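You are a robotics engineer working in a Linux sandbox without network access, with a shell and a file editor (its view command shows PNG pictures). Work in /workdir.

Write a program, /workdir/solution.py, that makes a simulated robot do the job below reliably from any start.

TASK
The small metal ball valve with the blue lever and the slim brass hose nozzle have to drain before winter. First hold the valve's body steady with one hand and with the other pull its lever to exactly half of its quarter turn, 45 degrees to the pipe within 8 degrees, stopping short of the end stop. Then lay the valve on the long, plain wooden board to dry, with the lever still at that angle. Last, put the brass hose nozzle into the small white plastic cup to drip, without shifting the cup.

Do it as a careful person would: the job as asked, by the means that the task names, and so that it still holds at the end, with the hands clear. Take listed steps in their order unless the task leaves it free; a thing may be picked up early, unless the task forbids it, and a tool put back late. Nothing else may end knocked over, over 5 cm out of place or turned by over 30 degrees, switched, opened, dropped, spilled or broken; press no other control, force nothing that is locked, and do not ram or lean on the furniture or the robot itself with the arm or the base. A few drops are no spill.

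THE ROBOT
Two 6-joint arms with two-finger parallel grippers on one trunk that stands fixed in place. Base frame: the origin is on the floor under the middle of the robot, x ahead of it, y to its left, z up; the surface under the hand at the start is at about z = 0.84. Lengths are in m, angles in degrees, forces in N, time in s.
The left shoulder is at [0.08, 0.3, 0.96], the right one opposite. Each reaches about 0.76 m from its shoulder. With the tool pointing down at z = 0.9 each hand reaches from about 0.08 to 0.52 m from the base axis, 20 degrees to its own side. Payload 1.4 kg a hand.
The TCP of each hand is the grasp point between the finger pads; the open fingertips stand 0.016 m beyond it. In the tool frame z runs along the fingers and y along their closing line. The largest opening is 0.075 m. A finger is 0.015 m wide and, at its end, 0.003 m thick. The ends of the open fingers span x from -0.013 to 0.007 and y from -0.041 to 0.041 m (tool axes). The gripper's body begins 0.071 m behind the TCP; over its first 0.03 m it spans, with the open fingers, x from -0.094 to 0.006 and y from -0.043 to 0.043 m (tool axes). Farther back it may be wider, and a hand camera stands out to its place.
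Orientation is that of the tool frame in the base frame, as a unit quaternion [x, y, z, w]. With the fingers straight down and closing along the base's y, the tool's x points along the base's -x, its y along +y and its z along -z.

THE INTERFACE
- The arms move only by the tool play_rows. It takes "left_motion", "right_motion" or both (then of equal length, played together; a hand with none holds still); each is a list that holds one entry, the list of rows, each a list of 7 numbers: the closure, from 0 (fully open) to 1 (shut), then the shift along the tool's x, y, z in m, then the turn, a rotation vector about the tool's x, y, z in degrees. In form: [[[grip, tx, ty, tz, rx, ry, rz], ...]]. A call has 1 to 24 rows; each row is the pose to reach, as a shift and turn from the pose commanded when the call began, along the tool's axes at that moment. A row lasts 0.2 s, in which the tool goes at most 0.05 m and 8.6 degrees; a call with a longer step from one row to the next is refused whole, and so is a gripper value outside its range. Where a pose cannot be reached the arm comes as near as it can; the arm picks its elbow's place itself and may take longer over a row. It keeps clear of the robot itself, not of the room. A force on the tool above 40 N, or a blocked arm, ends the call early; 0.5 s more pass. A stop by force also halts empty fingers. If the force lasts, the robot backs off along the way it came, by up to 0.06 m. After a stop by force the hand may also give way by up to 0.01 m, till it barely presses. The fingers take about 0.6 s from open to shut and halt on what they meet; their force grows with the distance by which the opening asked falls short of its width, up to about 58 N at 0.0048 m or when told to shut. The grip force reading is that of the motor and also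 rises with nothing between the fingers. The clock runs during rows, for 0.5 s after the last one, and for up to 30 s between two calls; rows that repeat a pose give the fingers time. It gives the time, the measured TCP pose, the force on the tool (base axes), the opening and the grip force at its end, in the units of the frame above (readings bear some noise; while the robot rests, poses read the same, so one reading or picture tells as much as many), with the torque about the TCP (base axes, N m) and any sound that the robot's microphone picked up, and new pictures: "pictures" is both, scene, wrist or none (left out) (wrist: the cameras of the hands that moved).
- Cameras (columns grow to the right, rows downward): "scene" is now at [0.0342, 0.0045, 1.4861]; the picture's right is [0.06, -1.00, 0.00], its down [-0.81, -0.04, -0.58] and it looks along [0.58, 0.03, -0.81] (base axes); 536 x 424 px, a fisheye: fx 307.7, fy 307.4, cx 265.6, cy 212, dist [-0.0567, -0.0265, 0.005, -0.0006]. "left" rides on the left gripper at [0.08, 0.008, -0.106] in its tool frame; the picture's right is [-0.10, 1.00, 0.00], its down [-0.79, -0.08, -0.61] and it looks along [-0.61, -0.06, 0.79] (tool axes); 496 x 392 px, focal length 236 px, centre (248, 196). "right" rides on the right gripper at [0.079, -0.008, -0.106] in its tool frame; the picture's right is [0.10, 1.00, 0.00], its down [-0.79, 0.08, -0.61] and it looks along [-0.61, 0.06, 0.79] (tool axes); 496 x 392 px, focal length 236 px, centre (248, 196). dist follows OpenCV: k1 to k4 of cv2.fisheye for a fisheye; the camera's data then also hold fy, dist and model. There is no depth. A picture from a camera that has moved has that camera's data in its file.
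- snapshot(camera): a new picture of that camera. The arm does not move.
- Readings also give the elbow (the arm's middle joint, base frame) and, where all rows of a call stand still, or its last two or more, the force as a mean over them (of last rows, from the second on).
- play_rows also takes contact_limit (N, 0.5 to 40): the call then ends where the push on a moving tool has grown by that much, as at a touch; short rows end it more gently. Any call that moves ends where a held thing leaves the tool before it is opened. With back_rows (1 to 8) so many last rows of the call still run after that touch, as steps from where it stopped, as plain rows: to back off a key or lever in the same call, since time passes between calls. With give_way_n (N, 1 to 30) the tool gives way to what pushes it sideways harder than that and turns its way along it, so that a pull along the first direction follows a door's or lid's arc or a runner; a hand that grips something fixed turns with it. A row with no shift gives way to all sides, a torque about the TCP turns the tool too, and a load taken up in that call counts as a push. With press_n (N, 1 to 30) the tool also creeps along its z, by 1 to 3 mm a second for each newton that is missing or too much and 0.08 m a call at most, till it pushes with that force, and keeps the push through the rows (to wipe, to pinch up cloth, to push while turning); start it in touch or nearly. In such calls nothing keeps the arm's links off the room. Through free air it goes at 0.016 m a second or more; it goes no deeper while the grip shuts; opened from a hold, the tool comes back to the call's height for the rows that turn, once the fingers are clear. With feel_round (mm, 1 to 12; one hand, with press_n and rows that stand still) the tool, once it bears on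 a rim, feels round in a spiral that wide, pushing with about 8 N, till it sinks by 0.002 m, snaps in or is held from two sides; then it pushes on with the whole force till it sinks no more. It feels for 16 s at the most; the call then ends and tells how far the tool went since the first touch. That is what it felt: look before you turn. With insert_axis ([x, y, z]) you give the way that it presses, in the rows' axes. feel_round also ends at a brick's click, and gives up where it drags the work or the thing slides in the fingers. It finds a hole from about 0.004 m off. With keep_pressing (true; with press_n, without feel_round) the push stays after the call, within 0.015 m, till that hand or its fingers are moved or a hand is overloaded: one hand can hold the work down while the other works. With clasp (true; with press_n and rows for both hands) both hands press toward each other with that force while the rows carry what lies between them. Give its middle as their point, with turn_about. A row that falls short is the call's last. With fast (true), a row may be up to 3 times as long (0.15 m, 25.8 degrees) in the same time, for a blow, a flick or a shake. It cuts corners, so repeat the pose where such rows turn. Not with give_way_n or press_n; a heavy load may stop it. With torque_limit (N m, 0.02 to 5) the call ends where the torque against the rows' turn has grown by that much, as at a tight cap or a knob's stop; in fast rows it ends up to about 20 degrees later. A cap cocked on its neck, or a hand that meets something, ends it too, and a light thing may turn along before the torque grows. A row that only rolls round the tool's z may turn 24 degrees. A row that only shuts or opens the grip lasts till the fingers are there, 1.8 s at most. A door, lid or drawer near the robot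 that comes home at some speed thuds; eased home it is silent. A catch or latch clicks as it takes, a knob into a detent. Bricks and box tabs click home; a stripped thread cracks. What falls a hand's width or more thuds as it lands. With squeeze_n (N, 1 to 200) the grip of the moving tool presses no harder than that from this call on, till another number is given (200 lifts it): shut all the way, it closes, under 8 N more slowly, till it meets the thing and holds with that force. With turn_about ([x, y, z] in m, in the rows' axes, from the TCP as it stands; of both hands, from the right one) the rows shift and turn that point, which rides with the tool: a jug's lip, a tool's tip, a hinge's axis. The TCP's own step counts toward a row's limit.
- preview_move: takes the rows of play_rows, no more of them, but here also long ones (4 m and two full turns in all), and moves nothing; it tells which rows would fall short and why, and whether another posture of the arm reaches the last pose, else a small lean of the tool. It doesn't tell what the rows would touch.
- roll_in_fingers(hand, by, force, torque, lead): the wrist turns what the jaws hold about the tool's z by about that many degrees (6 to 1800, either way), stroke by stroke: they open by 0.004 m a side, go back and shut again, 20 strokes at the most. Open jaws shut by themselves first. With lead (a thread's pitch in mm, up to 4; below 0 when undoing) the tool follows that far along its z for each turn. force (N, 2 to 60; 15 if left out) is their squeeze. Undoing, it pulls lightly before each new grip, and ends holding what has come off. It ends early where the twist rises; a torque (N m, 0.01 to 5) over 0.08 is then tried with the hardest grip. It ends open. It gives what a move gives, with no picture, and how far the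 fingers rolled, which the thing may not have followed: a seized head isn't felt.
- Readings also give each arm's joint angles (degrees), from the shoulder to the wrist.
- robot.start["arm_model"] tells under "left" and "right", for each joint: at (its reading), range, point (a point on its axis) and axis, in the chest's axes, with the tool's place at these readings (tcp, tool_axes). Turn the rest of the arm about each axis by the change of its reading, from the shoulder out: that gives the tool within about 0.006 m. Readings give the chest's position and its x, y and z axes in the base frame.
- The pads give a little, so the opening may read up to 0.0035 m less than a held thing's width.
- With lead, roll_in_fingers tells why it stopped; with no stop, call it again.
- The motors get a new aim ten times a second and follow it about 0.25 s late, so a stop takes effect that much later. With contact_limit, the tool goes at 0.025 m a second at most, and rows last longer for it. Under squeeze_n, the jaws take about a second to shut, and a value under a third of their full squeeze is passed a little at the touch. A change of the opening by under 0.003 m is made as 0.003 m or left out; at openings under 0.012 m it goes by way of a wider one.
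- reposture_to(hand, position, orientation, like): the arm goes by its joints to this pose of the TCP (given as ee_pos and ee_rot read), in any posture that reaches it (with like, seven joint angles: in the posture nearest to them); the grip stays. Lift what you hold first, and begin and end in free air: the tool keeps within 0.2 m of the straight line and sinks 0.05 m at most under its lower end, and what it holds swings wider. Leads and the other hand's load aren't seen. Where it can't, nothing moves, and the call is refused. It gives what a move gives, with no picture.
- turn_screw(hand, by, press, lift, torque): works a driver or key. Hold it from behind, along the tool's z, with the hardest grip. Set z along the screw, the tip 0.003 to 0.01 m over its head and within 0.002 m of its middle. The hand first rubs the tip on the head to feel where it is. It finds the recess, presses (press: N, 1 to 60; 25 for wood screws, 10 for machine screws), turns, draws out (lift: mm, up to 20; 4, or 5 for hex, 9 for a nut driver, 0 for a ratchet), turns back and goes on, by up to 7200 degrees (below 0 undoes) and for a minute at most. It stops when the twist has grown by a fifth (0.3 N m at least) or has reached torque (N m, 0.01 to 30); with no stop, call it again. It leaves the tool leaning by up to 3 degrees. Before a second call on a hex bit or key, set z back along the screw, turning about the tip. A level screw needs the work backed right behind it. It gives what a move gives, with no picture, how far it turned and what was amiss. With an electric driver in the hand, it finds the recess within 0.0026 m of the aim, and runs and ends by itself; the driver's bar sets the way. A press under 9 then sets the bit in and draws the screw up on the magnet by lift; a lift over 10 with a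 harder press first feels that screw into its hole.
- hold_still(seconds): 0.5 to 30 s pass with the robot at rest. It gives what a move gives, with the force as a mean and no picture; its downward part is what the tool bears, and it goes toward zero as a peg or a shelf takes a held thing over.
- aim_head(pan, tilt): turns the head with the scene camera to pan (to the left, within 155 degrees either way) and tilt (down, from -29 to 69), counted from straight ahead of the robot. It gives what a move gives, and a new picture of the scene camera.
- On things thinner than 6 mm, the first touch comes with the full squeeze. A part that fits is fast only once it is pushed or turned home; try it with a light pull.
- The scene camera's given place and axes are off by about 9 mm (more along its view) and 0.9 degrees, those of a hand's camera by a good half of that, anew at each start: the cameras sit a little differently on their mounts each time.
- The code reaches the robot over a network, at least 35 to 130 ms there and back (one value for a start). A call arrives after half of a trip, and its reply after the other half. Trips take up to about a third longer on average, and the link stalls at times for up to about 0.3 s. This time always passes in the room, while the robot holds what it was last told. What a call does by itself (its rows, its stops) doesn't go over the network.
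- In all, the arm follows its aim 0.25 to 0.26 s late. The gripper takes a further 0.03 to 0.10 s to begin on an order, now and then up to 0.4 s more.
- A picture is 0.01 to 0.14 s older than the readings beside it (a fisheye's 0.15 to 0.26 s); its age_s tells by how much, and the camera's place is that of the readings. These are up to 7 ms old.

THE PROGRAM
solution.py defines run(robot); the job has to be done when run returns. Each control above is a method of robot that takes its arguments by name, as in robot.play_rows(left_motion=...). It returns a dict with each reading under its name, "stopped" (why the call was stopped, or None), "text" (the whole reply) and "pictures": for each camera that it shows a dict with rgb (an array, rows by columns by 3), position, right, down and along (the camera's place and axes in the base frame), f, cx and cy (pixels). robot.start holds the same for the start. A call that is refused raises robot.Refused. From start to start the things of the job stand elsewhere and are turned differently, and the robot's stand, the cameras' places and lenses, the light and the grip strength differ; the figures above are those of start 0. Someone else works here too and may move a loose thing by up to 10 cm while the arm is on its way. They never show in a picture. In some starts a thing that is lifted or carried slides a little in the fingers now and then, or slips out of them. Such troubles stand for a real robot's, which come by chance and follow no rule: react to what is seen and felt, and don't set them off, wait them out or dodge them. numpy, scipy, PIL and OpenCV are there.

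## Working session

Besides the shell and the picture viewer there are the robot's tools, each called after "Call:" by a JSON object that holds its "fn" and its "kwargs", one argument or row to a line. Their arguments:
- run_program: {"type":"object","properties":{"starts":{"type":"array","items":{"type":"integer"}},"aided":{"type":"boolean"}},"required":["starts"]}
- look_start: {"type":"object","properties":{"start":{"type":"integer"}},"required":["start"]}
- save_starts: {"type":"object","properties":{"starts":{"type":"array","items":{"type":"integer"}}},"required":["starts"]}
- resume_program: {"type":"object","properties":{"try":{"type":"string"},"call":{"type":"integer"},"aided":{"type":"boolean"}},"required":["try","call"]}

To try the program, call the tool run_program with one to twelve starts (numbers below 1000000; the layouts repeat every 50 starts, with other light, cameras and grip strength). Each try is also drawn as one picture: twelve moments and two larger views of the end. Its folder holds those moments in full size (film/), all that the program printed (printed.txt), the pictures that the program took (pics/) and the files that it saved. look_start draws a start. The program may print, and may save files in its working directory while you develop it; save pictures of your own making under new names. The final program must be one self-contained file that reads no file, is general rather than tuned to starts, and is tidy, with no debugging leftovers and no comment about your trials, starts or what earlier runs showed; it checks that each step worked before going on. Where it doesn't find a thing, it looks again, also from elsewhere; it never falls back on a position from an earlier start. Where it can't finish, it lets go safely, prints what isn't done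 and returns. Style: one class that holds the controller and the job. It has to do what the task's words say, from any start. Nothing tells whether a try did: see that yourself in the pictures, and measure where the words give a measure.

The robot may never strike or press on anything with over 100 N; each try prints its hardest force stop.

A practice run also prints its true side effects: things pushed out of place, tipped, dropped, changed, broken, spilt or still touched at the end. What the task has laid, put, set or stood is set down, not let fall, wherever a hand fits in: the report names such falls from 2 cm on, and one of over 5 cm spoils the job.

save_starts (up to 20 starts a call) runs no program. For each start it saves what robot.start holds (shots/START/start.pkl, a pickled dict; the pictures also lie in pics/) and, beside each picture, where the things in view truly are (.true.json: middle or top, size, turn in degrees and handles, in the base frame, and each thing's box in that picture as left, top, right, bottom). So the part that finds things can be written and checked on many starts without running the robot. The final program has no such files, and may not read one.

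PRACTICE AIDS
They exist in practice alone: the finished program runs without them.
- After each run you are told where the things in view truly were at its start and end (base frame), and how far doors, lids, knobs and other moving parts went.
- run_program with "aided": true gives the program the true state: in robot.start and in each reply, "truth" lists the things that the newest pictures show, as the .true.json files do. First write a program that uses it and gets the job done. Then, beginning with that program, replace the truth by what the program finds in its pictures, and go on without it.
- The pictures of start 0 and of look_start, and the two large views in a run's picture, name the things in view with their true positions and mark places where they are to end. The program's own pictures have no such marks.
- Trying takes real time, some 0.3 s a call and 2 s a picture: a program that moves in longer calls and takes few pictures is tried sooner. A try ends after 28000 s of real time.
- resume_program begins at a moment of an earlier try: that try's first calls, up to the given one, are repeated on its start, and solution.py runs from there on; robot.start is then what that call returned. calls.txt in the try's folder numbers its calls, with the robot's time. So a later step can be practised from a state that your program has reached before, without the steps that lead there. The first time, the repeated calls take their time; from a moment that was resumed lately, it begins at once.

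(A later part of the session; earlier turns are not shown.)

```bash
cd /workdir && ls -la . src dev && wc -l src/*.py && cat src/e_job.py
```

```text
.:
total 96
drwxr-xr-x  8 agent agent  4096 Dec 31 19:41 .
drwxr-xr-x 22 root  root   4096 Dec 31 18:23 ..
drwxr-xr-x  2 agent agent  4096 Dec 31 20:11 dev
drwxr-xr-x  2 agent agent  4096 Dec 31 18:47 pics
drwxr-xr-x 17 agent agent  4096 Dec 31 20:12 runs
drwxr-xr-x 52 agent agent  4096 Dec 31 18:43 shots
-rw-r--r--  1 agent agent 53978 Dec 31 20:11 solution.py
drwxr-xr-x  2 agent agent  4096 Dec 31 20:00 src
drwxr-xr-x  3 agent agent  4096 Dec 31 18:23 start0
-rw-r--r--  1 agent agent   681 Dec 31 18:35 tab.py
-rw-r--r--  1 agent agent  1020 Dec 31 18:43 truth.py

dev:
total 136
drwxr-xr-x 2 agent agent 4096 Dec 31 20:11 .
drwxr-xr-x 8 agent agent 4096 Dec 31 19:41 ..
-rwxr-xr-x 1 agent agent  148 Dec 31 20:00 build.sh
-rw-r--r-- 1 agent agent  508 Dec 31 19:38 c1.py
-rw-r--r-- 1 agent agent 1701 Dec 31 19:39 c2.py
-rw-r--r-- 1 agent agent  922 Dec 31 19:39 c3.py
-rw-r--r-- 1 agent agent  660 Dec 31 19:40 c4.py
-rw-r--r-- 1 agent agent 4829 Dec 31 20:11 dbg.py
-rw-r--r-- 1 agent agent 1131 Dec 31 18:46 e1.py
-rw-r--r-- 1 agent agent 1717 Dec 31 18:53 e2.py
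-rw-r--r-- 1 agent agent 1804 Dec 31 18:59 e3.py
-rw-r--r-- 1 agent agent 2501 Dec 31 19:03 e4.py
-rw-r--r-- 1 agent agent 1700 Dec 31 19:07 e5.py
-rw-r--r-- 1 agent agent 2461 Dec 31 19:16 e6.py
-rw-r--r-- 1 agent agent 1311 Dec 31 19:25 e7.py
-rw-r--r-- 1 agent agent 1107 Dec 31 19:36 e8.py
-rw-r--r-- 1 agent agent 1485 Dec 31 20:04 fits.py
-rw-r--r-- 1 agent agent 1386 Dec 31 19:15 lay.py
-rw-r--r-- 1 agent agent 6248 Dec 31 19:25 lib0.py
-rw-r--r-- 1 agent agent  702 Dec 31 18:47 mont.py
-rw-r--r-- 1 agent agent 1864 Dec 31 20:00 p1.py
-rw-r--r-- 1 agent agent  520 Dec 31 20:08 r1.py
-rw-r--r-- 1 agent agent  935 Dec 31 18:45 t1.py
-rw-r--r-- 1 agent agent 1524 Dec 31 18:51 t2.py
-rw-r--r-- 1 agent agent  908 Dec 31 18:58 t3.py
-rw-r--r-- 1 agent agent 1759 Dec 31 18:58 t4.py
-rw-r--r-- 1 agent agent 1992 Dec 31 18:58 t5.py
-rw-r--r-- 1 agent agent 1085 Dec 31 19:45 v1.py
-rw-r--r-- 1 agent agent  913 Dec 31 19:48 v2.py
-rw-r--r-- 1 agent agent  733 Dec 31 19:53 v3.py
-rw-r--r-- 1 agent agent 6065 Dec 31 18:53 vis0.py

src:
total 68
drwxr-xr-x 2 agent agent  4096 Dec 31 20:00 .
drwxr-xr-x 8 agent agent  4096 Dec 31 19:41 ..
-rw-r--r-- 1 agent agent  2331 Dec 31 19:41 a_head.py
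-rw-r--r-- 1 agent agent  3211 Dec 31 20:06 b_shapes.py
-rw-r--r-- 1 agent agent  8905 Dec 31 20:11 c_vision.py
-rw-r--r-- 1 agent agent  4163 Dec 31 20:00 d_arm.py
-rw-r--r-- 1 agent agent 30539 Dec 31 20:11 e_job.py
   71 src/a_head.py
   60 src/b_shapes.py
  150 src/c_vision.py
   81 src/d_arm.py
  574 src/e_job.py
  936 total

# ---------------------------------------------------------------- the job

LEVER_GOAL = 45
PINCH = shift(0.032, 0, 0.065) @ tool(0, -64)      # the hand on the lever, in the lever's frame
HEAD_AIMS = ((0, 42), (14, 36), (-14, 48), (0, 30))
YAWS = {"valve": range(0, 360, 15), "board": range(0, 180, 6), "nozzle": (0,), "cup": (0,)}
SURE = {"valve": 0.36, "board": 0.33, "nozzle": 0.4, "cup": 0.42}
DETOUR = 3.0                                       # cost of setting a thing down to take it anew
HOPELESS = 30.0


class Job:
    """Controller and job. A step that goes wrong raises RuntimeError and is tried again."""

    def __init__(self, robot):
        self.robot, self.reading = robot, robot.start
        self.closure = dict.fromkeys(SIDE, 0.0)
        self.mount = {hand: inv(self.pose(hand)) @ camera_pose(robot.start["pictures"][hand]) for hand in SIDE}
        self.mount_error = dict.fromkeys(SIDE, np.zeros(3))
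        self.head_error = None                         # how far the head camera misplaces things
        self.things = {}                               # name -> pose of what stands free
        self.held = {}                                 # hand -> (name, pose in the tool frame)
        self.origin = {}                               # hand -> its pose and opening when it took its load
        self.lever = 0
        self.table = None

    # ------------------------------------------------------------ moving

    def pose(self, hand):
        return frame(self.reading[hand + "_ee_pos"], Rotation.from_quat(self.reading[hand + "_ee_rot"]).as_matrix())

    def width(self, hand):
        return self.reading[hand + "_gripper_width"]

    def play(self, hand, path, **options):
        """Plays one row for each pose. Rows count from the measured pose, which makes up for the sag."""
        origin = self.pose(hand)
        for first in range(0, len(path), 24):
            steps = inv(origin) @ path[first:first + 24]
            rows = [[self.closure[hand], *step[:3, 3].tolist(), *rotation_vector(step).tolist()] for step in steps]
            self.reading = self.robot.play_rows(**{hand + "_motion": [rows]}, **options)
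            origin = origin @ steps[-1]
            for holder, (name, _) in self.held.items():
                if self.width(holder) < self.origin[holder][1] - 0.005:
                    raise RuntimeError(f"the {name} slipped")
            if self.reading["stopped"]:
                raise RuntimeError(f"a move was stopped: {self.reading['stopped']}")

    def glide(self, hand, goal, step=0.015):
        """Moves in a straight line."""
        start = self.pose(hand)
        change = inv(start) @ goal
        place, rotation = change[:3, 3], rotation_vector(change)
        count = int(max(norm(place) / step, norm(rotation) / 5)) + 1
        self.play(hand, np.array([start @ from_vectors(place * k, rotation * k)
                                  for k in np.arange(1, count + 1) / count]))

    def settle(self, hand, goal, within=0.002):
        """Glides to a pose and works off what the joints' friction leaves over."""
        for _ in range(4):
            miss = inv(self.pose(hand)) @ goal
            if norm(miss[:3, 3]) < within and norm(rotation_vector(miss)) < 2:
                return
            self.glide(hand, goal)

    def travel(self, hand, goal):
        """Goes to a pose by the joints, over the lowest arch that keeps clear of everything."""
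        start, routes = self.pose(hand), []
        for rise in (0, 0.03, 0.06, 0.1, 0.14):
            top = min(start[2, 3], goal[2, 3]) + rise
            corners = np.array([start, *(shift(z=max(0, top - end[2, 3])) @ end for end in (start, goal)), goal])
            angles = joints_for(hand, corners)[0]
            angles[1:3] = angles[1:3].clip(LIMITS[:, 0] + 4, LIMITS[:, 1] - 4)
            path = poses_for(hand, np.vstack([np.linspace(a, b, 80) for a, b in zip(angles, angles[1:])]))
            gone = norm(path[::4, :3, 3] - start[:3, 3], axis=1)
            left = norm(path[::4, :3, 3] - goal[:3, 3], axis=1)
            gaps = self.clearance(hand, path[::4], self.width(hand))
            wanted = np.minimum.reduce([0.035 + 0 * gaps, gaps[0] + gone / 2, gaps[-1] + left / 2])
            routes.append(((wanted - gaps).max() + rise / 20, path))
        path = min(routes, key=lambda route: route[0])[1]
        steps = inv(path[:-1]) @ path[1:]
        turns = np.degrees(Rotation.from_matrix(steps[:, :3, :3]).magnitude())
        pace = 0.022 if hand in self.held else 0.032
        rows = np.r_[0, np.cumsum(np.maximum(norm(steps[:, :3, 3], axis=1) / pace, turns / 5.5))]
        eased = np.linspace(0, 1, int(rows[-1] * 1.1) + 4)[1:]
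        eased -= np.sin(2 * np.pi * eased) / 25
        picks = np.interp(eased * rows[-1], rows, np.arange(len(path))).round().astype(int)
        self.play(hand, path[picks])

    def grip(self, hand, opening):
        self.closure[hand] = float(np.clip(1 - opening / WIDEST, 0, 1))
        self.play(hand, np.array([self.pose(hand)] * 4))

    def park(self, hand):
        """Takes the hand out of the head camera's view; a load stays above the place it came from."""
        home = shift(0.33, 0.36 * SIDE[hand], 1.03) @ tool(0, 10)
        if hand in self.held:
            home = shift(z=0.1) @ self.origin[hand][0]
        if norm((self.pose(hand) - home)[:3, 3]) > 0.03:
            self.travel(hand, home)

    def lower(self, hand, drop):
        """Lowers what the hand holds until something bears it, by drop at the most."""
        heights = [self.pose(hand)[2, 3]]
        while len(heights) < 4 or heights[-4] - heights[-1] > 0.006:
            if heights[0] - heights[-1] > drop:
                raise RuntimeError("nothing is there to bear it")
            self.glide(hand, shift(z=-0.006) @ self.pose(hand), step=0.004)
            heights.append(self.pose(hand)[2, 3])

    # ------------------------------------------------------------ seeing

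    def model(self, name):
        return shape(name, self.lever if name == "valve" else 0)

    def look(self, camera):
        """A new picture, with the hands blanked out."""
        picture = prepare(self.robot.snapshot(camera=camera)["pictures"][camera])
        if camera in SIDE:
            picture["tool"] = picture["pose"] @ inv(self.mount[camera])
            picture["pose"] = picture["tool"] @ frame(self.mount_error[camera]) @ self.mount[camera]
            front = np.array([[7, 0, 15], [7, 2, 15], [7, 0, -70], [7, 30, -70]]) / 1000
            front[:, 1] += self.width(camera) / 2
            covers = [apply(picture["tool"], front * [1, side, 1]) for side in (-1, 1)]
        else:
            if self.head_error is not None:
                picture["pose"][:3, 3] -= self.head_error
            covers = [apply(self.pose(hand), part) for hand in SIDE for part in hand_parts(self.width(hand))]
        for cover in covers:
            pixels = project(picture, apply(inv(picture["pose"]), cover)).round().astype(np.int32)
            cv2.fillConvexPoly(picture["free"], cv2.convexHull(pixels), 0)
        return picture

    def calibrate(self, hand):
        """Finds the hand camera's true place from where it sees the fingertips."""
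        for y, heading, tilt in ((0.2, 20, 10), (0.12, 30, 0), (0.2, 0, 35)):
            self.travel(hand, shift(0.4, y * SIDE[hand], 1.01) @ tool(-heading * SIDE[hand], tilt))
            picture, camera = self.look(hand), self.mount[hand]
            tips = find_fingertips(picture, camera)
            if tips is None:
                continue
            rays = np.c_[(tips + 0.5 - [picture["cx"], picture["cy"]]) / picture["f"], [1, 1]] @ camera[:3, :3].T
            across = [np.eye(3) - np.outer(ray, ray) / (ray @ ray) for ray in rays]
            offset = np.linalg.solve(sum(across), sum(a @ tip for a, tip in zip(across, FINGERTIPS))) - camera[:3, 3]
            if norm(offset) < 0.02 and norm(across[0] @ (FINGERTIPS[0] - camera[:3, 3] - offset)) < 0.0015:
                self.mount_error[hand] = offset
                break
        self.park(hand)

    def survey(self, names):
        """Finds things with the head camera, looking again with other aims until it is sure."""
        for hand in SIDE:
            self.park(hand)
        names = [name for name in names if name not in (load for load, _ in self.held.values())]
        best = dict.fromkeys(names, (0.0, None))
        for pan, tilt in HEAD_AIMS:
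            doubtful = [name for name in names if best[name][0] < SURE[name]]
            if not doubtful:
                break
            self.reading = self.robot.aim_head(pan=pan, tilt=tilt)
            picture = self.look("scene")
            self.table = picture if doubtful == names else self.table
            for name in doubtful:
                found = search_table(picture, self.model(name), yaws=YAWS[name])
                best[name] = max(best[name], found, key=lambda pair: pair[0])
        for name, (score, pose) in best.items():
            if score < SURE[name] / 2:
                raise RuntimeError(f"the {name} is not in sight")
            self.things[name] = self.grounded(name, pose, shift(z=TABLE))

    def grounded(self, name, seen, like):
        """The pose that rests as `like` does, with the place and heading of `seen`."""
        middle = self.model(name)["middle"]
        change = seen[:3, :3] @ like[:3, :3].T
        yaw = np.degrees(np.arctan2(change[1, 0] - change[0, 1], change[0, 0] + change[1, 1]))
        pose = turn("z", yaw) @ like
        return shift(*(apply(seen, middle) - apply(pose, middle))[:2]) @ pose

    def sight(self, picture, name, expected, reach=0.015, yaws=(0,), least=0.28):
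        """Pose of a thing near the expected one in a hand camera's picture."""
        spread = (0.015, 0.015, 0.015, 4, 4, 8 if name in ("valve", "board") else 1)
        middle = frame(apply(expected, self.model(name)["middle"]))
        guesses = [shift(z=z) @ middle @ turn("z", yaw) @ inv(middle) @ expected
                   for yaw in yaws for z in (-0.012, 0, 0.012)]
        score, pose = search(picture, self.model(name), guesses, reach, spread)
        if score < least:
            raise RuntimeError(f"the {name} is not where it was")
        return pose

    def view(self, hand, name, heading):
        """Looks at a thing from a safe height and puts its place right."""
        pose = self.things[name]
        place = apply(pose, self.model(name)["middle"])
        outward = bearing(place - shoulder(hand))
        back, tilt, share = grid(np.arange(0.07, 0.22, 0.02), (20, 28, 36), (1, 0.5, 0))
        headings = turn("z", outward + share * wrap(heading - outward))
        views = shift(*place[:2], TABLE + 0.145) @ headings @ shift(x=-back) @ tool(0, tilt)
        cost = self.burden(hand, views[:, None], WIDEST) + 5 * back + tilt / 100 - share / 5
        self.travel(hand, views[cost.argmin()])
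        seen = self.sight(self.look(hand), name, pose, 0.06, (-12, 0, 12) if name == "valve" else (0,))
        seen = self.grounded(name, seen, pose)
        if self.head_error is None:
            self.head_error = place - apply(seen, self.model(name)["middle"])
            self.things = {other: frame(-self.head_error) @ at for other, at in self.things.items()}
        self.things[name] = seen

    # ------------------------------------------------------------ planning

    def clearance(self, hand, poses, opening, skip=()):
        """Least distance, at each pose, of the hand and its load from the table and the things."""
        fingers, other_finger, *rest = hand_parts(opening)
        cloud = np.vstack([fingers, other_finger, *rest])
        if hand in self.held:
            name, hold = self.held[hand]
            cloud = np.vstack([cloud, apply(hold, self.model(name)["points"][::25])])
        points = apply(poses, cloud)
        heights = points[..., 2] - TABLE
        if skip:
            heights = heights + 0.02 * (norm(cloud, axis=1) < 0.085)
        gaps = [distance_to(name, pose, points) for name, pose in self.things.items() if name not in skip]
        return np.minimum.reduce([heights, *gaps]).min(-1)

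    def burden(self, hand, moves, opening, skip=()):
        """Cost of each sequence of poses, by how near it comes to the arm's limits and to things."""
        angles, spare = joints_for(hand, moves)
        room = np.minimum(angles - LIMITS[:, 0], LIMITS[:, 1] - angles).min(-1)
< truncated lines 292-341 >
...ain(room / 0.02) + self.choose_grasp("valve", turned)[0]
            options.append((cost.min() + later, paths[cost.argmin()]))
        return min(options, key=lambda option: option[0])

    def choose_entry(self, hand, hold):
        """Cost and the hand's poses (above, inside; cup's frame) for standing the nozzle in the cup."""
        heading, lean = grid(range(-90, 91, 10), (0, 5, 10, 15))
        ahead = turn("z", -bearing(inv(hold)[:3, 2]))
        above, inside = (shift(z=z) @ turn("z", heading) @ turn("y", -lean * share) @ ahead @ inv(hold)
                         for z, share in ((0.084, 1), (0.007, 0.4)))
        cup = frame(self.things["cup"][:3, 3])
        moves = np.stack([shift(z=0.025) @ cup @ above, cup @ inside], 1)
        cost = self.burden(hand, moves, 0.035, skip=("cup", "nozzle")) + (lean / 15) ** 2
        k = cost.argmin()
        return cost[k], above[k], inside[k]

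    def choose_spot(self, hand):
        """A bare place on the table for the held thing, from which it can be taken well."""
        name, hold = self.held[hand]
        x, y = grid(np.arange(0.4, 0.66, 0.025), np.arange(-0.3, 0.15, 0.03))
        patches = apply(shift(x, y, TABLE), block(*[np.linspace(-0.05, 0.05, 7)] * 2, [0]))
        colours = sample(self.table["lab"], project(self.table, apply(inv(self.table["pose"]), patches)))
        odd = norm(colours - np.median(colours, axis=(0, 1)), axis=-1) > 20
        ground = 2 * odd.mean(1) + 10 * (colours[..., 0] < 45).mean(1)
        index, yaw = grid(np.flatnonzero(ground < ground.min() + 1), range(0, 360, 10))
        spots = shift(x[index], y[index], TABLE) @ turn("z", yaw)
        puts = spots @ inv(hold)
        moves = np.stack([puts, shift(z=0.05) @ puts, puts @ shift(z=-0.05)], 1)
        cost = self.burden(hand, moves, 0.045, skip=(name,)) + ground[index]
        cost += 2 * norm(puts[:, :3, 3] - self.pose(hand)[:3, 3], axis=1)
        cost += 2 * strain(np.min([distance_to(other, at, spots[:, :3, 3]) for other, at in self.things.items()], 0) / 0.08)
        best = (np.inf, None)
        for k in np.argsort(cost)[:600]:
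            if cost[k] < best[0]:
                best = min(best, (cost[k] + self.choose_grasp(name, spots[k])[0], k))
        return spots[best[1]]

    def choose_posture(self):
        """Pose in which the right hand holds the valve so that the left can work the lever."""
        hold = self.held["right"][1]
        left = np.array([*(turn("z", -angle) @ PINCH for angle in (-5, 25, 58)),
                         PINCH @ shift(z=-0.07), turn("z", -LEVER_GOAL) @ PINCH @ shift(z=-0.06)])
        random = np.random.default_rng(0)
        low, high = np.array([0.42, -0.15, 0.88, 50, -35, -180]), np.array([0.56, 0.12, 1.05, 130, 35, 180])
        draws = random.uniform(low, high, (4000, 6))
        for narrowing in (0.1, 0.05, 0.03, 0.015, 0):
            poses = frame(draws[:, :3], Rotation.from_euler("ZYX", draws[:, 3:], degrees=True).as_matrix())
            right = poses @ inv(hold)
            cost = (self.burden("right", np.stack([right, shift(z=0.03) @ right], 1), self.width("right"))
                    + self.burden("left", shift(z=-0.015) @ poses[:, None] @ left, 0.04)
                    + 4 * draws[:, 2] - 3 * draws[:, 0])
            draws = np.repeat(draws[np.argsort(cost)[:10]], 40, axis=0)
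            draws = (draws + narrowing * (high - low) * random.normal(size=draws.shape)).clip(low, high)
        return poses[cost.argmin()]

    def choose_rest(self):
        """Pose for the valve on the board's middle line that leaves room to fetch the nozzle."""
        hold, options = self.held["right"][1], []
        for along in (0, -0.03, 0.03, -0.05, 0.05):
            yaw = np.arange(0, 360, 10)
            rests = self.things["board"] @ shift(along, 0, BOARD_TOP - TABLE) @ turn("z", yaw)
            puts = rests @ inv(hold)
            moves = np.stack([puts, shift(z=0.06) @ puts, puts @ shift(z=-0.05)], 1)
            cost = self.burden("right", moves, 0.045, skip=("board",)) + 0.3 * np.sin(np.radians(yaw)) ** 2
            self.things["valve"] = rests[cost.argmin()]
            later = self.choose_grasp("nozzle")[0]
            options.append((cost.min() + later + 6 * abs(along), self.things.pop("valve")))
        return min(options, key=lambda option: option[0])[1]

    # ------------------------------------------------------------ taking and setting down

    def check_hold(self, hand):
        """Measures how the held thing sits in the fingers. Returns the picture."""
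        (name, hold), picture = self.held[hand], self.look(hand)
        self.held[hand] = name, inv(picture["tool"]) @ self.sight(picture, name, picture["tool"] @ hold, 0.012)
        return picture

    def nudge(self, path):
        """Turns the valve on the table by pushing one of its ends with the shut fingers."""
        self.closure["right"] = 1.0
        self.travel("right", shift(z=0.06) @ self.things["valve"] @ path[0])
        valve = self.sight(self.look("right"), "valve", self.things["valve"], 0.03)
        self.settle("right", valve @ path[0], 0.004)
        valve = self.sight(self.look("right"), "valve", valve)
        self.settle("right", valve @ path[0], 0.003)
        self.glide("right", valve @ path[1], step=0.004)
        self.glide("right", shift(z=0.01) @ valve @ path[0])
        self.glide("right", shift(z=0.06) @ self.pose("right"))
        self.survey(["valve"])

    def pick(self, name):
        """Takes a thing up. Returns the hand, and whether the job can go on from this grasp."""
        _, hand, grasp, _, _ = self.choose_grasp(name)
        self.closure[hand] = 0.0
        self.view(hand, name, bearing(grasp[:3, 2]))
        cost, chosen, grasp, opening, direct = self.choose_grasp(name)
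        if name == "valve" and cost > DETOUR + 1.5:
            price, path = self.choose_nudge()
            if price < cost:
                self.nudge(path)
                return self.pick(name)
        if cost > HOPELESS:
            raise RuntimeError(f"the {name} is out of reach")
        if chosen != hand:
            self.park(hand)
            hand = chosen
        seen = self.things[name]
        grasp = inv(seen) @ grasp
        self.closure[hand] = 1 - opening / WIDEST
        self.travel(hand, shift(z=0.015) @ seen @ grasp @ shift(z=-0.055))
        for back in (0.025, 0, 0):
            seen = self.sight(self.look(hand), name, seen, 0.025)
            self.things[name] = self.grounded(name, seen, self.things[name])
            self.settle(hand, seen @ grasp @ shift(z=-back), 0.003)
        self.grip(hand, 0)
        if not 0.012 < self.width(hand) < 0.031:
            raise RuntimeError(f"the fingers missed the {name}")
        if name == "valve":
            slant = wrap(2 * bearing(grasp[:3, 2])) / 2
            grasp = frame(grasp[:3, 3]) @ turn("z", -slant) @ frame(axes=grasp[:3, :3])
        self.held[hand], self.origin[hand] = (name, inv(grasp)), (self.pose(hand), self.width(hand))
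        del self.things[name]
        self.glide(hand, shift(z=0.05) @ self.pose(hand), step=0.008)
        self.check_hold(hand)
        return hand, direct

    def fetch(self, name):
        """Gets a thing into a grasp that suits the job, setting it down on the way if need be."""
        for hand in self.held:
            return hand
        for _ in range(3):
            hand, direct = self.pick(name)
            if direct:
                return hand
            spot = self.choose_spot(hand)
            self.travel(hand, shift(z=0.03) @ spot @ inv(self.held[hand][1]))
            self.set_down(hand, spot)
            if self.choose_grasp(name)[1] != hand:
                self.park(hand)
        raise RuntimeError(f"no good grasp of the {name} was found")

    def set_down(self, hand, rest):
        self.check_hold(hand)
        name, hold = self.held[hand]
        self.settle(hand, shift(z=0.025) @ rest @ inv(hold), 0.005)
        self.lower(hand, 0.06)
        self.things[name] = self.grounded(name, self.pose(hand) @ hold, rest)
        self.let_go(hand, 0.024)

    def let_go(self, hand, wider, back=0.05):
        self.held.pop(hand, None)
        self.grip(hand, self.width(hand) + wider)
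        self.glide(hand, shift(z=0.03) @ self.pose(hand) @ shift(z=-back), step=0.01)

    def recover(self, keep):
        """After a mishap: frees the hands, except (with keep) one that still holds its load well."""
        self.reading = self.robot.hold_still(seconds=0.5)
        for hand in SIDE:
            if hand in self.held and self.width(hand) > 0.005:
                place, width = self.origin[hand]
                firm = self.width(hand) > width - 0.003
                self.origin[hand] = place, self.width(hand)
                if keep and firm:
                    continue
                if norm((self.pose(hand) - place)[:2, 3]) > 0.03:
                    self.park(hand)
                self.origin[hand] = place, 0
                self.lower(hand, self.pose(hand)[2, 3] - TABLE)
                self.let_go(hand, 0.024)
            elif self.pose(hand)[2, 3] < 1.0 or hand in self.held:
                self.let_go(hand, 0.04 - min(self.width(hand), 0.04))
            self.park(hand)

    # ------------------------------------------------------------ the lever

    def read_lever(self, expected, angles):
        """The valve's pose and the lever's angle, from the left hand's camera."""
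        picture = self.look("left")
        view = inv(picture["pose"])
        pose = view @ self.sight(picture, "valve", expected, 0.03)
        for step in (6, 2, 1):
            fits = [refine(picture, shape("valve", angle), pose, pose, (0.003,) * 3 + (3,) * 3, (3, 2, 1.2))
                    for angle in angles]
            best = np.argmax([match(picture, shape("valve", angle), fit)[0] for angle, fit in zip(angles, fits)])
            pose, self.lever = fits[best], int(angles[best])
            angles = range(self.lever - 2 * step // 2, self.lever + step + 1, max(1, step // 3))
        return picture["pose"] @ pose

    def inspect_lever(self, valve):
        """Views the valve from its front end and measures the lever."""
        self.settle("left", valve @ PINCH @ shift(z=-0.055), 0.006)
        return self.read_lever(valve, range(-6, 97, 6))

    def pull_lever(self, valve, lift):
        """Pinches the lever, swings it about the stem to the goal, and lets go of it."""
        pinch = turn("z", -self.lever) @ shift(z=lift) @ PINCH
        self.settle("left", valve @ pinch @ shift(z=-0.055), 0.006)
        for back in (0.025, 0):
            self.settle("left", valve @ pinch @ shift(z=-back))
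            valve = self.sight(self.look("left"), "valve", valve)
        self.settle("left", valve @ pinch)
        self.grip("left", 0)
        if 0.011 < self.width("left") < 0.017:
            way = LEVER_GOAL - self.lever
            way += 3 * np.sign(way)
            angles = np.linspace(0, way, int(abs(way) / 3) + 2)[1:]
            self.play("left", valve @ turn("z", -np.r_[angles, way, way - 3 * np.sign(way)]) @ inv(valve) @ self.pose("left"))
            self.lever = LEVER_GOAL
        self.grip("left", 0.034)
        self.glide("left", self.pose("left") @ shift(z=-0.055))
        return valve

    def set_lever(self):
        valve = self.choose_posture()
        self.travel("right", valve @ inv(self.held["right"][1]))
        self.settle("right", valve @ inv(self.held["right"][1]), 0.006)
        self.closure["left"] = 1 - 0.04 / WIDEST
        self.travel("left", valve @ PINCH @ shift(z=-0.1))
        for lift in (0, 0.003, -0.003, 0.005, -0.005, None):
            valve = self.inspect_lever(valve)
            if abs(self.lever - LEVER_GOAL) <= 3:
                break
            if lift is None:
                raise RuntimeError("the lever does not come to its angle")
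            valve = self.pull_lever(valve, lift)
        self.glide("left", self.pose("left") @ shift(z=-0.04))
        self.park("left")

    # ------------------------------------------------------------ the steps

    def lay_valve(self):
        rest = inv(self.things["board"]) @ self.choose_rest()
        for height in (0.04, 0.025):
            self.travel("right", shift(z=height) @ self.things["board"] @ rest @ inv(self.held["right"][1]))
            picture, board = self.look("scene"), self.things["board"]
            score, board = search(picture, shape("board"), [board], 0.02, (0.01, 0.01, 0.003, 1, 1, 5))
            self.sight(self.look("right"), "board", board, 0.03, least=0)
            if score < 0.2:
                raise RuntimeError("the board is not where it was")
            self.things["board"] = self.grounded("board", board, self.things["board"])
        self.set_down("right", self.things["board"] @ rest)
        self.park("right")

    def drain_valve(self):
        self.survey(["valve", "board", "nozzle", "cup"])
        self.fetch("valve")
        self.set_lever()
        self.lay_valve()

    def drain_nozzle(self):
        self.survey(["nozzle", "cup"])
        hand = self.fetch("nozzle")
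        _, above, inside = self.choose_entry(hand, self.held[hand][1])
        cup = frame(self.things["cup"][:3, 3])
        aside = frame(-0.05 * turn("z", bearing(above[:3, 2]))[:3, 0])
        self.travel(hand, shift(z=0.008) @ aside @ cup @ above)
        for _ in range(2):
            cup = self.sight(self.check_hold(hand), "cup", cup, 0.03)
            _, above, inside = self.choose_entry(hand, self.held[hand][1])
            self.settle(hand, cup @ above, 0.004)
        self.settle(hand, shift(z=0.04) @ cup @ inside, 0.004)
        cup = self.sight(self.look(hand), "cup", cup)
        self.settle(hand, shift(z=0.02) @ cup @ inside, 0.003)
        self.lower(hand, 0.04)
        self.let_go(hand, 0.016, back=0)
        self.look(hand)
        self.park(hand)

    def attempt(self, step):
        """Tries a step until it works. Returns what went wrong if it never does."""
        for number in range(6):
            try:
                return step()
            except (RuntimeError, self.robot.Refused) as error:
                trouble = error
            for _ in range(3):
                try:
                    self.recover(keep=number in (0, 2, 4))
                    break
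                except (RuntimeError, self.robot.Refused) as error:
                    trouble = error
        return trouble

    def run(self):
        for hand in SIDE:
            self.calibrate(hand)
        steps = {"setting the lever and laying the valve on the board": self.drain_valve,
                 "putting the nozzle into the cup": self.drain_nozzle}
        for number, step in enumerate(steps.values()):
            trouble = self.attempt(step)
            if trouble:
                print(f"Not done: {'; '.join(list(steps)[number:])} ({trouble}).")
                return
        print("Done.")


def run(robot):
    Job(robot).run()
```

```bash
cd /workdir && cat src/a_head.py src/b_shapes.py src/c_vision.py
```

```text
"""Half-close a ball valve, lay it on the board, and stand the hose nozzle in the cup.

Poses are 4 x 4 matrices in metres and angles are degrees; shapes are drawn in millimetres.
Things are found by fitting the outlines of their shapes to the pictures: the head camera
tells roughly where they stand, and the hand cameras guide the last centimetres.
"""
from functools import lru_cache
from itertools import product

import cv2
import numpy as np
from numpy.linalg import inv, norm
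from scipy import ndimage
from scipy.spatial import ConvexHull
from scipy.spatial.transform import Rotation

TABLE = 0.84
BOARD_TOP = TABLE + 0.02
SIDE = {"left": 1.0, "right": -1.0}


# ---------------------------------------------------------------- poses

def frame(place=(0, 0, 0), axes=np.eye(3)):
    """Pose from a place and axes; either may be a stack."""
    place, axes = np.asarray(place, float), np.asarray(axes, float)
    pose = np.zeros(np.broadcast_shapes(place.shape[:-1], axes.shape[:-2]) + (4, 4))
    pose[..., :3, :3], pose[..., :3, 3], pose[..., 3, 3] = axes, place, 1
    return pose


def shift(x=0.0, y=0.0, z=0.0):
    return frame(np.stack(np.broadcast_arrays(x, y, z), -1))


def turn(axis, angle):
    half_turns = np.asarray(angle, float)[..., None] * np.eye(3)["xyz".index(axis)]
    axes = Rotation.from_rotvec(half_turns.reshape(-1, 3), degrees=True).as_matrix()
    return frame(axes=axes.reshape(np.shape(angle) + (3, 3)))


def tool(heading, tilt):
    """Hand with its fingers down, then raised by tilt toward the heading."""
    return turn("z", heading) @ turn("y", 180 - np.asarray(tilt))


def apply(pose, points):
    moved = np.atleast_2d(points) @ np.swapaxes(pose[..., :3, :3], -1, -2) + pose[..., None, :3, 3]
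    return moved[..., 0, :] if np.ndim(points) == 1 else moved


def rotation_vector(pose):
    return Rotation.from_matrix(pose[:3, :3]).as_rotvec(degrees=True)


def from_vectors(place, rotation):
    return frame(place, Rotation.from_rotvec(rotation, degrees=True).as_matrix())


def bearing(vector):
    return np.degrees(np.arctan2(vector[..., 1], vector[..., 0]))


def wrap(angle):
    return (angle + 180) % 360 - 180


def grid(*ranges):
    """All combinations of the values, as one flat array for each range."""
    return [g.ravel() for g in np.meshgrid(*ranges, indexing="ij")]


# ---------------------------------------------------------------- shapes

# How the lever and the board differ from what is around them, in Lab colours.
TINT = {"valve": np.float32([0, 0, -1]), "board": np.float32([-1.5, 1.5, 0.7])}


def lathe(*profile, sides=24):
    """Corners of a turned part from (height, radius) pairs."""
    angles = np.arange(sides) * 2 * np.pi / sides
    return np.array([[r * np.cos(a), r * np.sin(a), z] for z, r in profile for a in angles])


def block(xs, ys, zs):
    return np.array(list(product(xs, ys, zs)), float)


def convex_parts(name, lever):
    """Convex parts of a thing, its foot at the origin. The first part bears its colour."""
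    if name == "board":
        return [block((-110, 110), (-50, 50), (0, 20))]
    if name == "nozzle":
        return [lathe((14, 10.5), (68, 10.5), (85, 4.5)), lathe((0, 14), (15, 14))]
    if name == "cup":
        return [lathe((0, 35), (60, 36)), lathe((60, 38.7), (66, 38.7)), lathe((65.9, 32), (66.1, 32))]
    arc = np.radians(np.arange(-90, 91, 15))
    edge = [(15, -8.75), (15, 8.75), *zip(33.75 + 8.75 * np.cos(arc), 8.75 * np.sin(arc))]
    sleeve = np.array([[x, y, z] for x, y in edge for z in (50.7, 53.3)])
    pipe = [lathe((17.5, 15.3), (42.5, 15.3), sides=6), lathe((-17.5, 15.3), (-42.5, 15.3), sides=6),
            lathe((-17.5, 12.5), (-7, 17), (7, 17), (17.5, 12.5)), lathe((-42.6, 7.8), (42.6, 7.8), sides=16)]
    return [apply(turn("z", -lever), sleeve), *(part[:, ::-1] + [0, 0, 17] for part in pipe),
            lathe((30, 6.8), (43.5, 6.8), sides=16), lathe((45.5, 5.5), (51.3, 5.5), sides=12)]


@lru_cache(maxsize=None)
def shape(name, lever=0):
    """Points along all edges of a thing, with what is needed to tell which of them show."""
    parts, rows, planes = convex_parts(name, lever), [], []
    for number, corners in enumerate(parts):
        hull = ConvexHull(corners)
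        normals = hull.equations[:, :3]
        planes.append(np.unique(hull.equations.round(5), axis=0) * [1, 1, 1, 0.001])
        for face, side in product(range(len(normals)), range(3)):
            other = hull.neighbors[face, side]
            if other > face and normals[face] @ normals[other] < 0.9995:
                a, b = corners[np.delete(hull.simplices[face], side)]
                length = norm(b - a)
                count = max(1, round(length / (6 if name == "board" else 2.5)))
                rows += [[*(a + (k + 0.5) / count * (b - a)) / 1000, *(b - a) / length,
                          *normals[face], *normals[other], length / count, number] for k in range(count)]
    rows, corners = np.array(rows), np.vstack(parts) / 1000
    coloured = rows[rows[:, 13] == 0, :3]
    core = (coloured[::len(coloured) // 16] + coloured.mean(0)) / 2
    if name == "board":
        core = block(np.linspace(-95, 95, 9), (-36, -12, 12, 36), (20,)) / 1000
    return dict(name=name, points=rows[:, :3], along=rows[:, 3:6], normals=(rows[:, 6:9], rows[:, 9:12]),
                length=rows[:, 12], tinted=(rows[:, 13] == 0) & (name in TINT), planes=planes, core=core,
                corners=corners, middle=(corners.min(0) + corners.max(0)) / 2,
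                size=norm(corners.max(0) - corners.min(0)))


# ---------------------------------------------------------------- pictures

def camera_pose(picture):
    axes = np.column_stack([picture["right"], picture["down"], picture["along"]])
    return frame(picture["position"], Rotation.from_matrix(axes).as_matrix())


def prepare(picture):
    """Adds the camera's pose and, for each thing, how well each pixel has its colour."""
    rgb = picture["rgb"].astype(np.float32) / 255
    lab, smooth = cv2.cvtColor(rgb, cv2.COLOR_RGB2Lab), cv2.GaussianBlur(rgb, (0, 0), 0.7)
    red, blue = smooth[..., 0], smooth[..., 2]
    warmth = (red - blue) / (red + blue + 0.04)
    warmth -= np.percentile(warmth[red > 0.25], 25).clip(-0.08, 0.08)
    pattern = norm(cv2.morphologyEx(cv2.blur(lab, (3, 3)), cv2.MORPH_GRADIENT, np.ones((5, 5))), axis=-1)
    colours = dict(valve=(-warmth - 0.03) / 0.08, nozzle=(warmth - 0.4) / 0.25,
                   cup=np.minimum(2.2 - abs(warmth - 0.03) / 0.06, red / 0.15 - 1),
                   board=np.minimum.reduce([warmth / 0.04 - 1, red / 0.15 - 2, 2 - pattern / 8]))
    if "dist" not in picture:  # a hand camera often sees the lever edge-on
        colours["valve"] = colours["valve"].clip(0.7)
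    return dict(picture, pose=camera_pose(picture), lab=lab, slopes={}, free=np.ones_like(red),
                colour={name: match.clip(0, 1) for name, match in colours.items()})


def project(picture, points):
    """Pixels of points that are given in the camera's frame."""
    flat = points[..., :2] / np.maximum(points[..., 2:], 1e-3)
    if "dist" in picture:
        radius = np.maximum(norm(flat, axis=-1, keepdims=True), 1e-9)
        angle = np.arctan(radius)
        flat = flat * angle * np.polyval([*picture["dist"][::-1], 1], angle ** 2) / radius
    return flat * [picture["f"], picture.get("fy", picture["f"])] + [picture["cx"] - 0.5, picture["cy"] - 0.5]


def sample(image, pixels):
    table = pixels.reshape(-1, pixels.shape[-2], 2).astype(np.float32)
    return cv2.remap(image, table, None, cv2.INTER_LINEAR).reshape(pixels.shape[:-1] + image.shape[2:])


def outline(picture, model, pose):
    """Edge points that show at this pose (camera frame): place, pixel, outward normal, tinted, weight."""
    eye = inv(pose)[:3, 3]
    first, second = (((eye - model["points"]) * normal).sum(1) > 0 for normal in model["normals"])
    crease = (model["normals"][0] * model["normals"][1]).sum(1) < 0.7
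    shown = np.flatnonzero((first != second) | (crease & first & ~model["tinted"]))
    for planes in model["planes"]:
        points = model["points"][shown]
        height = points @ planes[:, :3].T + planes[:, 3] + 0.0003
        rate = (eye - points) @ planes[:, :3].T + 1e-12
        enters = np.where(rate < 0, -height / rate, 0).max(1)
        leaves = np.where(rate >= 0, -height / rate, 1).min(1)
        shown = shown[enters >= leaves]
    points, tinted = model["points"][shown], model["tinted"][shown]
    pixels, ahead, outside = (project(picture, apply(pose, points + 0.001 * step))
                              for step in (0, model["along"][shown], sum(model["normals"])[shown]))
    length = norm(ahead - pixels, axis=1) + 1e-9
    normals = (ahead - pixels)[:, ::-1] * [1, -1] / length[:, None]
    normals *= np.where(((outside - pixels) * normals).sum(1) < 0, -1, 1)[:, None]
    return points, pixels, normals, tinted, length * model["length"][shown] * np.where(tinted, 2.5, 1)


def edge_evidence(picture, model, pixels, normals, tinted, blur=0.7):
    """Strength of the picture's edges across the normals, and how surely (0 to 1) they run that way."""
    if blur not in picture["slopes"]:
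        smooth = cv2.GaussianBlur(picture["lab"], (0, 0), blur)
        picture["slopes"][blur] = [cv2.Sobel(smooth, -1, k, 1 - k, scale=(blur + 0.7) / 11.2) for k in (1, 0)]
    gx, gy = (sample(slope, pixels) for slope in picture["slopes"][blur])
    nx, ny = np.float32(normals[:, :1]), np.float32(normals[:, 1:])
    tint = TINT.get(model["name"], np.zeros(3))
    across, along = (np.where(tinted, -g @ tint, np.sqrt(np.einsum("...k,...k", g, g)))
                     for g in (gx * nx + gy * ny, gx * ny - gy * nx))
    across = np.maximum(across, 0) * sample(picture["free"], pixels)
    return across, across ** 2 / (across ** 2 + 4 * along ** 2 + 9)


def match(picture, model, pose, moves=np.zeros((1, 3)), blur=0.7):
    """How well (0 to 1) the picture shows the thing at this pose (camera frame) after each move."""
    points, _, normals, tinted, weight = outline(picture, model, pose)
    if len(moves) > 1:
        every = slice(None, None, len(points) // 60 + 1)
        points, normals, tinted, weight = points[every], normals[every], tinted[every], weight[every]
    pixels = project(picture, apply(pose, points) + moves[:, None])
    seen = np.maximum(sample(picture["free"], pixels) @ weight, 0.6 * weight.sum())
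    edges = edge_evidence(picture, model, pixels, normals, tinted, blur)[1] @ weight / seen
    core = project(picture, apply(pose, model["core"]) + moves[:, None])
    free = sample(picture["free"], core)
    colour = ((sample(picture["colour"][model["name"]], core) * free).sum(1) + 1) / (free.sum(1) + 2)
    return edges * np.minimum(1, 0.1 + colour)


def refine(picture, model, pose, prior, spread, reaches):
    """Draws a pose (camera frame) onto the picture's edges, within a spread about the prior."""
    stiffness = np.r_[spread[:3], np.radians(spread[3:])] ** -2
    middle = model["middle"]
    for reach in reaches:
        points, pixels, normals, tinted, weight = outline(picture, model, pose)
        steps = np.linspace(-2 * reach, 2 * reach, 25)
        strength, sure = edge_evidence(picture, model, pixels + steps[:, None, None] * normals, normals, tinted)
        peak = (strength[1:-1] >= strength[:-2]) & (strength[1:-1] > strength[2:])
        appeal = np.sqrt(strength) * sure * np.exp(-0.5 * (steps / reach) ** 2)[:, None]
        best, each = (appeal[1:-1] * peak).argmax(0) + 1, np.arange(len(points))
        low, top, high = (strength[best + k, each] for k in (-1, 0, 1))
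        between = np.clip(0.5 * (low - high) / np.minimum(low - 2 * top + high, -1e-6), -0.5, 0.5)
        miss = steps[best] + (steps[1] - steps[0]) * between
        weight = weight * sure[best, each] * peak[best - 1, each] / 12
        nudges = [*np.eye(3), *(np.cross(axis, points - middle) for axis in np.eye(3))]
        slope = np.stack([((project(picture, apply(pose, points + 1e-4 * nudge)) - pixels) * normals).sum(1)
                          for nudge in nudges], 1) * 1e4
        drift = inv(prior) @ pose
        drift = np.r_[apply(drift, middle) - middle, np.radians(rotation_vector(drift))]
        change = np.zeros(6)
        for _ in range(5):
            trust = weight / ((reach / 2) ** 2 + (miss - slope @ change) ** 2)
            change = np.linalg.solve(slope.T @ (slope * trust[:, None]) + np.diag(stiffness),
                                     slope.T @ (trust * miss) - stiffness * drift)
        pose = pose @ from_vectors(middle + change[:3], np.degrees(change[3:])) @ frame(-middle)
    return pose


def search(picture, model, poses, reach, spread, keep=6):
    """Best match and pose (base frame) of a thing within reach of any of the poses, along the table."""
    view = inv(picture["pose"])
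    pixel = norm(apply(view @ poses[0], model["middle"])) / picture["f"]
    step = max(1.5 * pixel, model["size"] / 30)
    blur = round(max(0.7, 0.6 * step / pixel), 1)
    span = np.arange(-int(reach / step), int(reach / step) + 1) * step
    moves = np.column_stack(grid(span, span, [0]))
    found = []
    for pose in poses:
        scores = match(picture, model, view @ pose, moves @ view[:3, :3].T, blur).reshape(len(span), -1)
        peaks = np.flatnonzero(scores == ndimage.maximum_filter(scores, 5))
        found += [(scores.flat[k], frame(moves[k]) @ pose) for k in peaks]
    reaches = np.geomspace(2.5 * blur, 1.2, 6)
    fits = [refine(picture, model, view @ pose, view @ pose, spread, reaches)
            for _, pose in sorted(found, key=lambda pair: -pair[0])[:keep]]
    score, pose = max(((match(picture, model, fit)[0], fit) for fit in fits), key=lambda pair: pair[0])
    return score, picture["pose"] @ pose


def search_table(picture, model, rests=(np.eye(4),), yaws=(0,)):
    """Best match and pose of a thing anywhere on the table, resting in one of the given ways."""
    cells = shift(*grid(np.arange(0.35, 0.85, 0.08), np.arange(-0.4, 0.41, 0.08), [TABLE]))
    colour = ndimage.maximum_filter(cv2.blur(picture["colour"][model["name"]], (3, 3)), 45)
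    likely = sample(colour, project(picture, apply(inv(picture["pose"]) @ cells, model["middle"]))) > 0.5
    poses = [cell @ turn("z", yaw) @ rest for cell in cells[likely] for yaw in yaws for rest in rests]
    if not poses:
        return 0.0, None
    return search(picture, model, poses, 0.044, (0.01, 0.01, 0.003, 1, 1, 10), keep=12)
```

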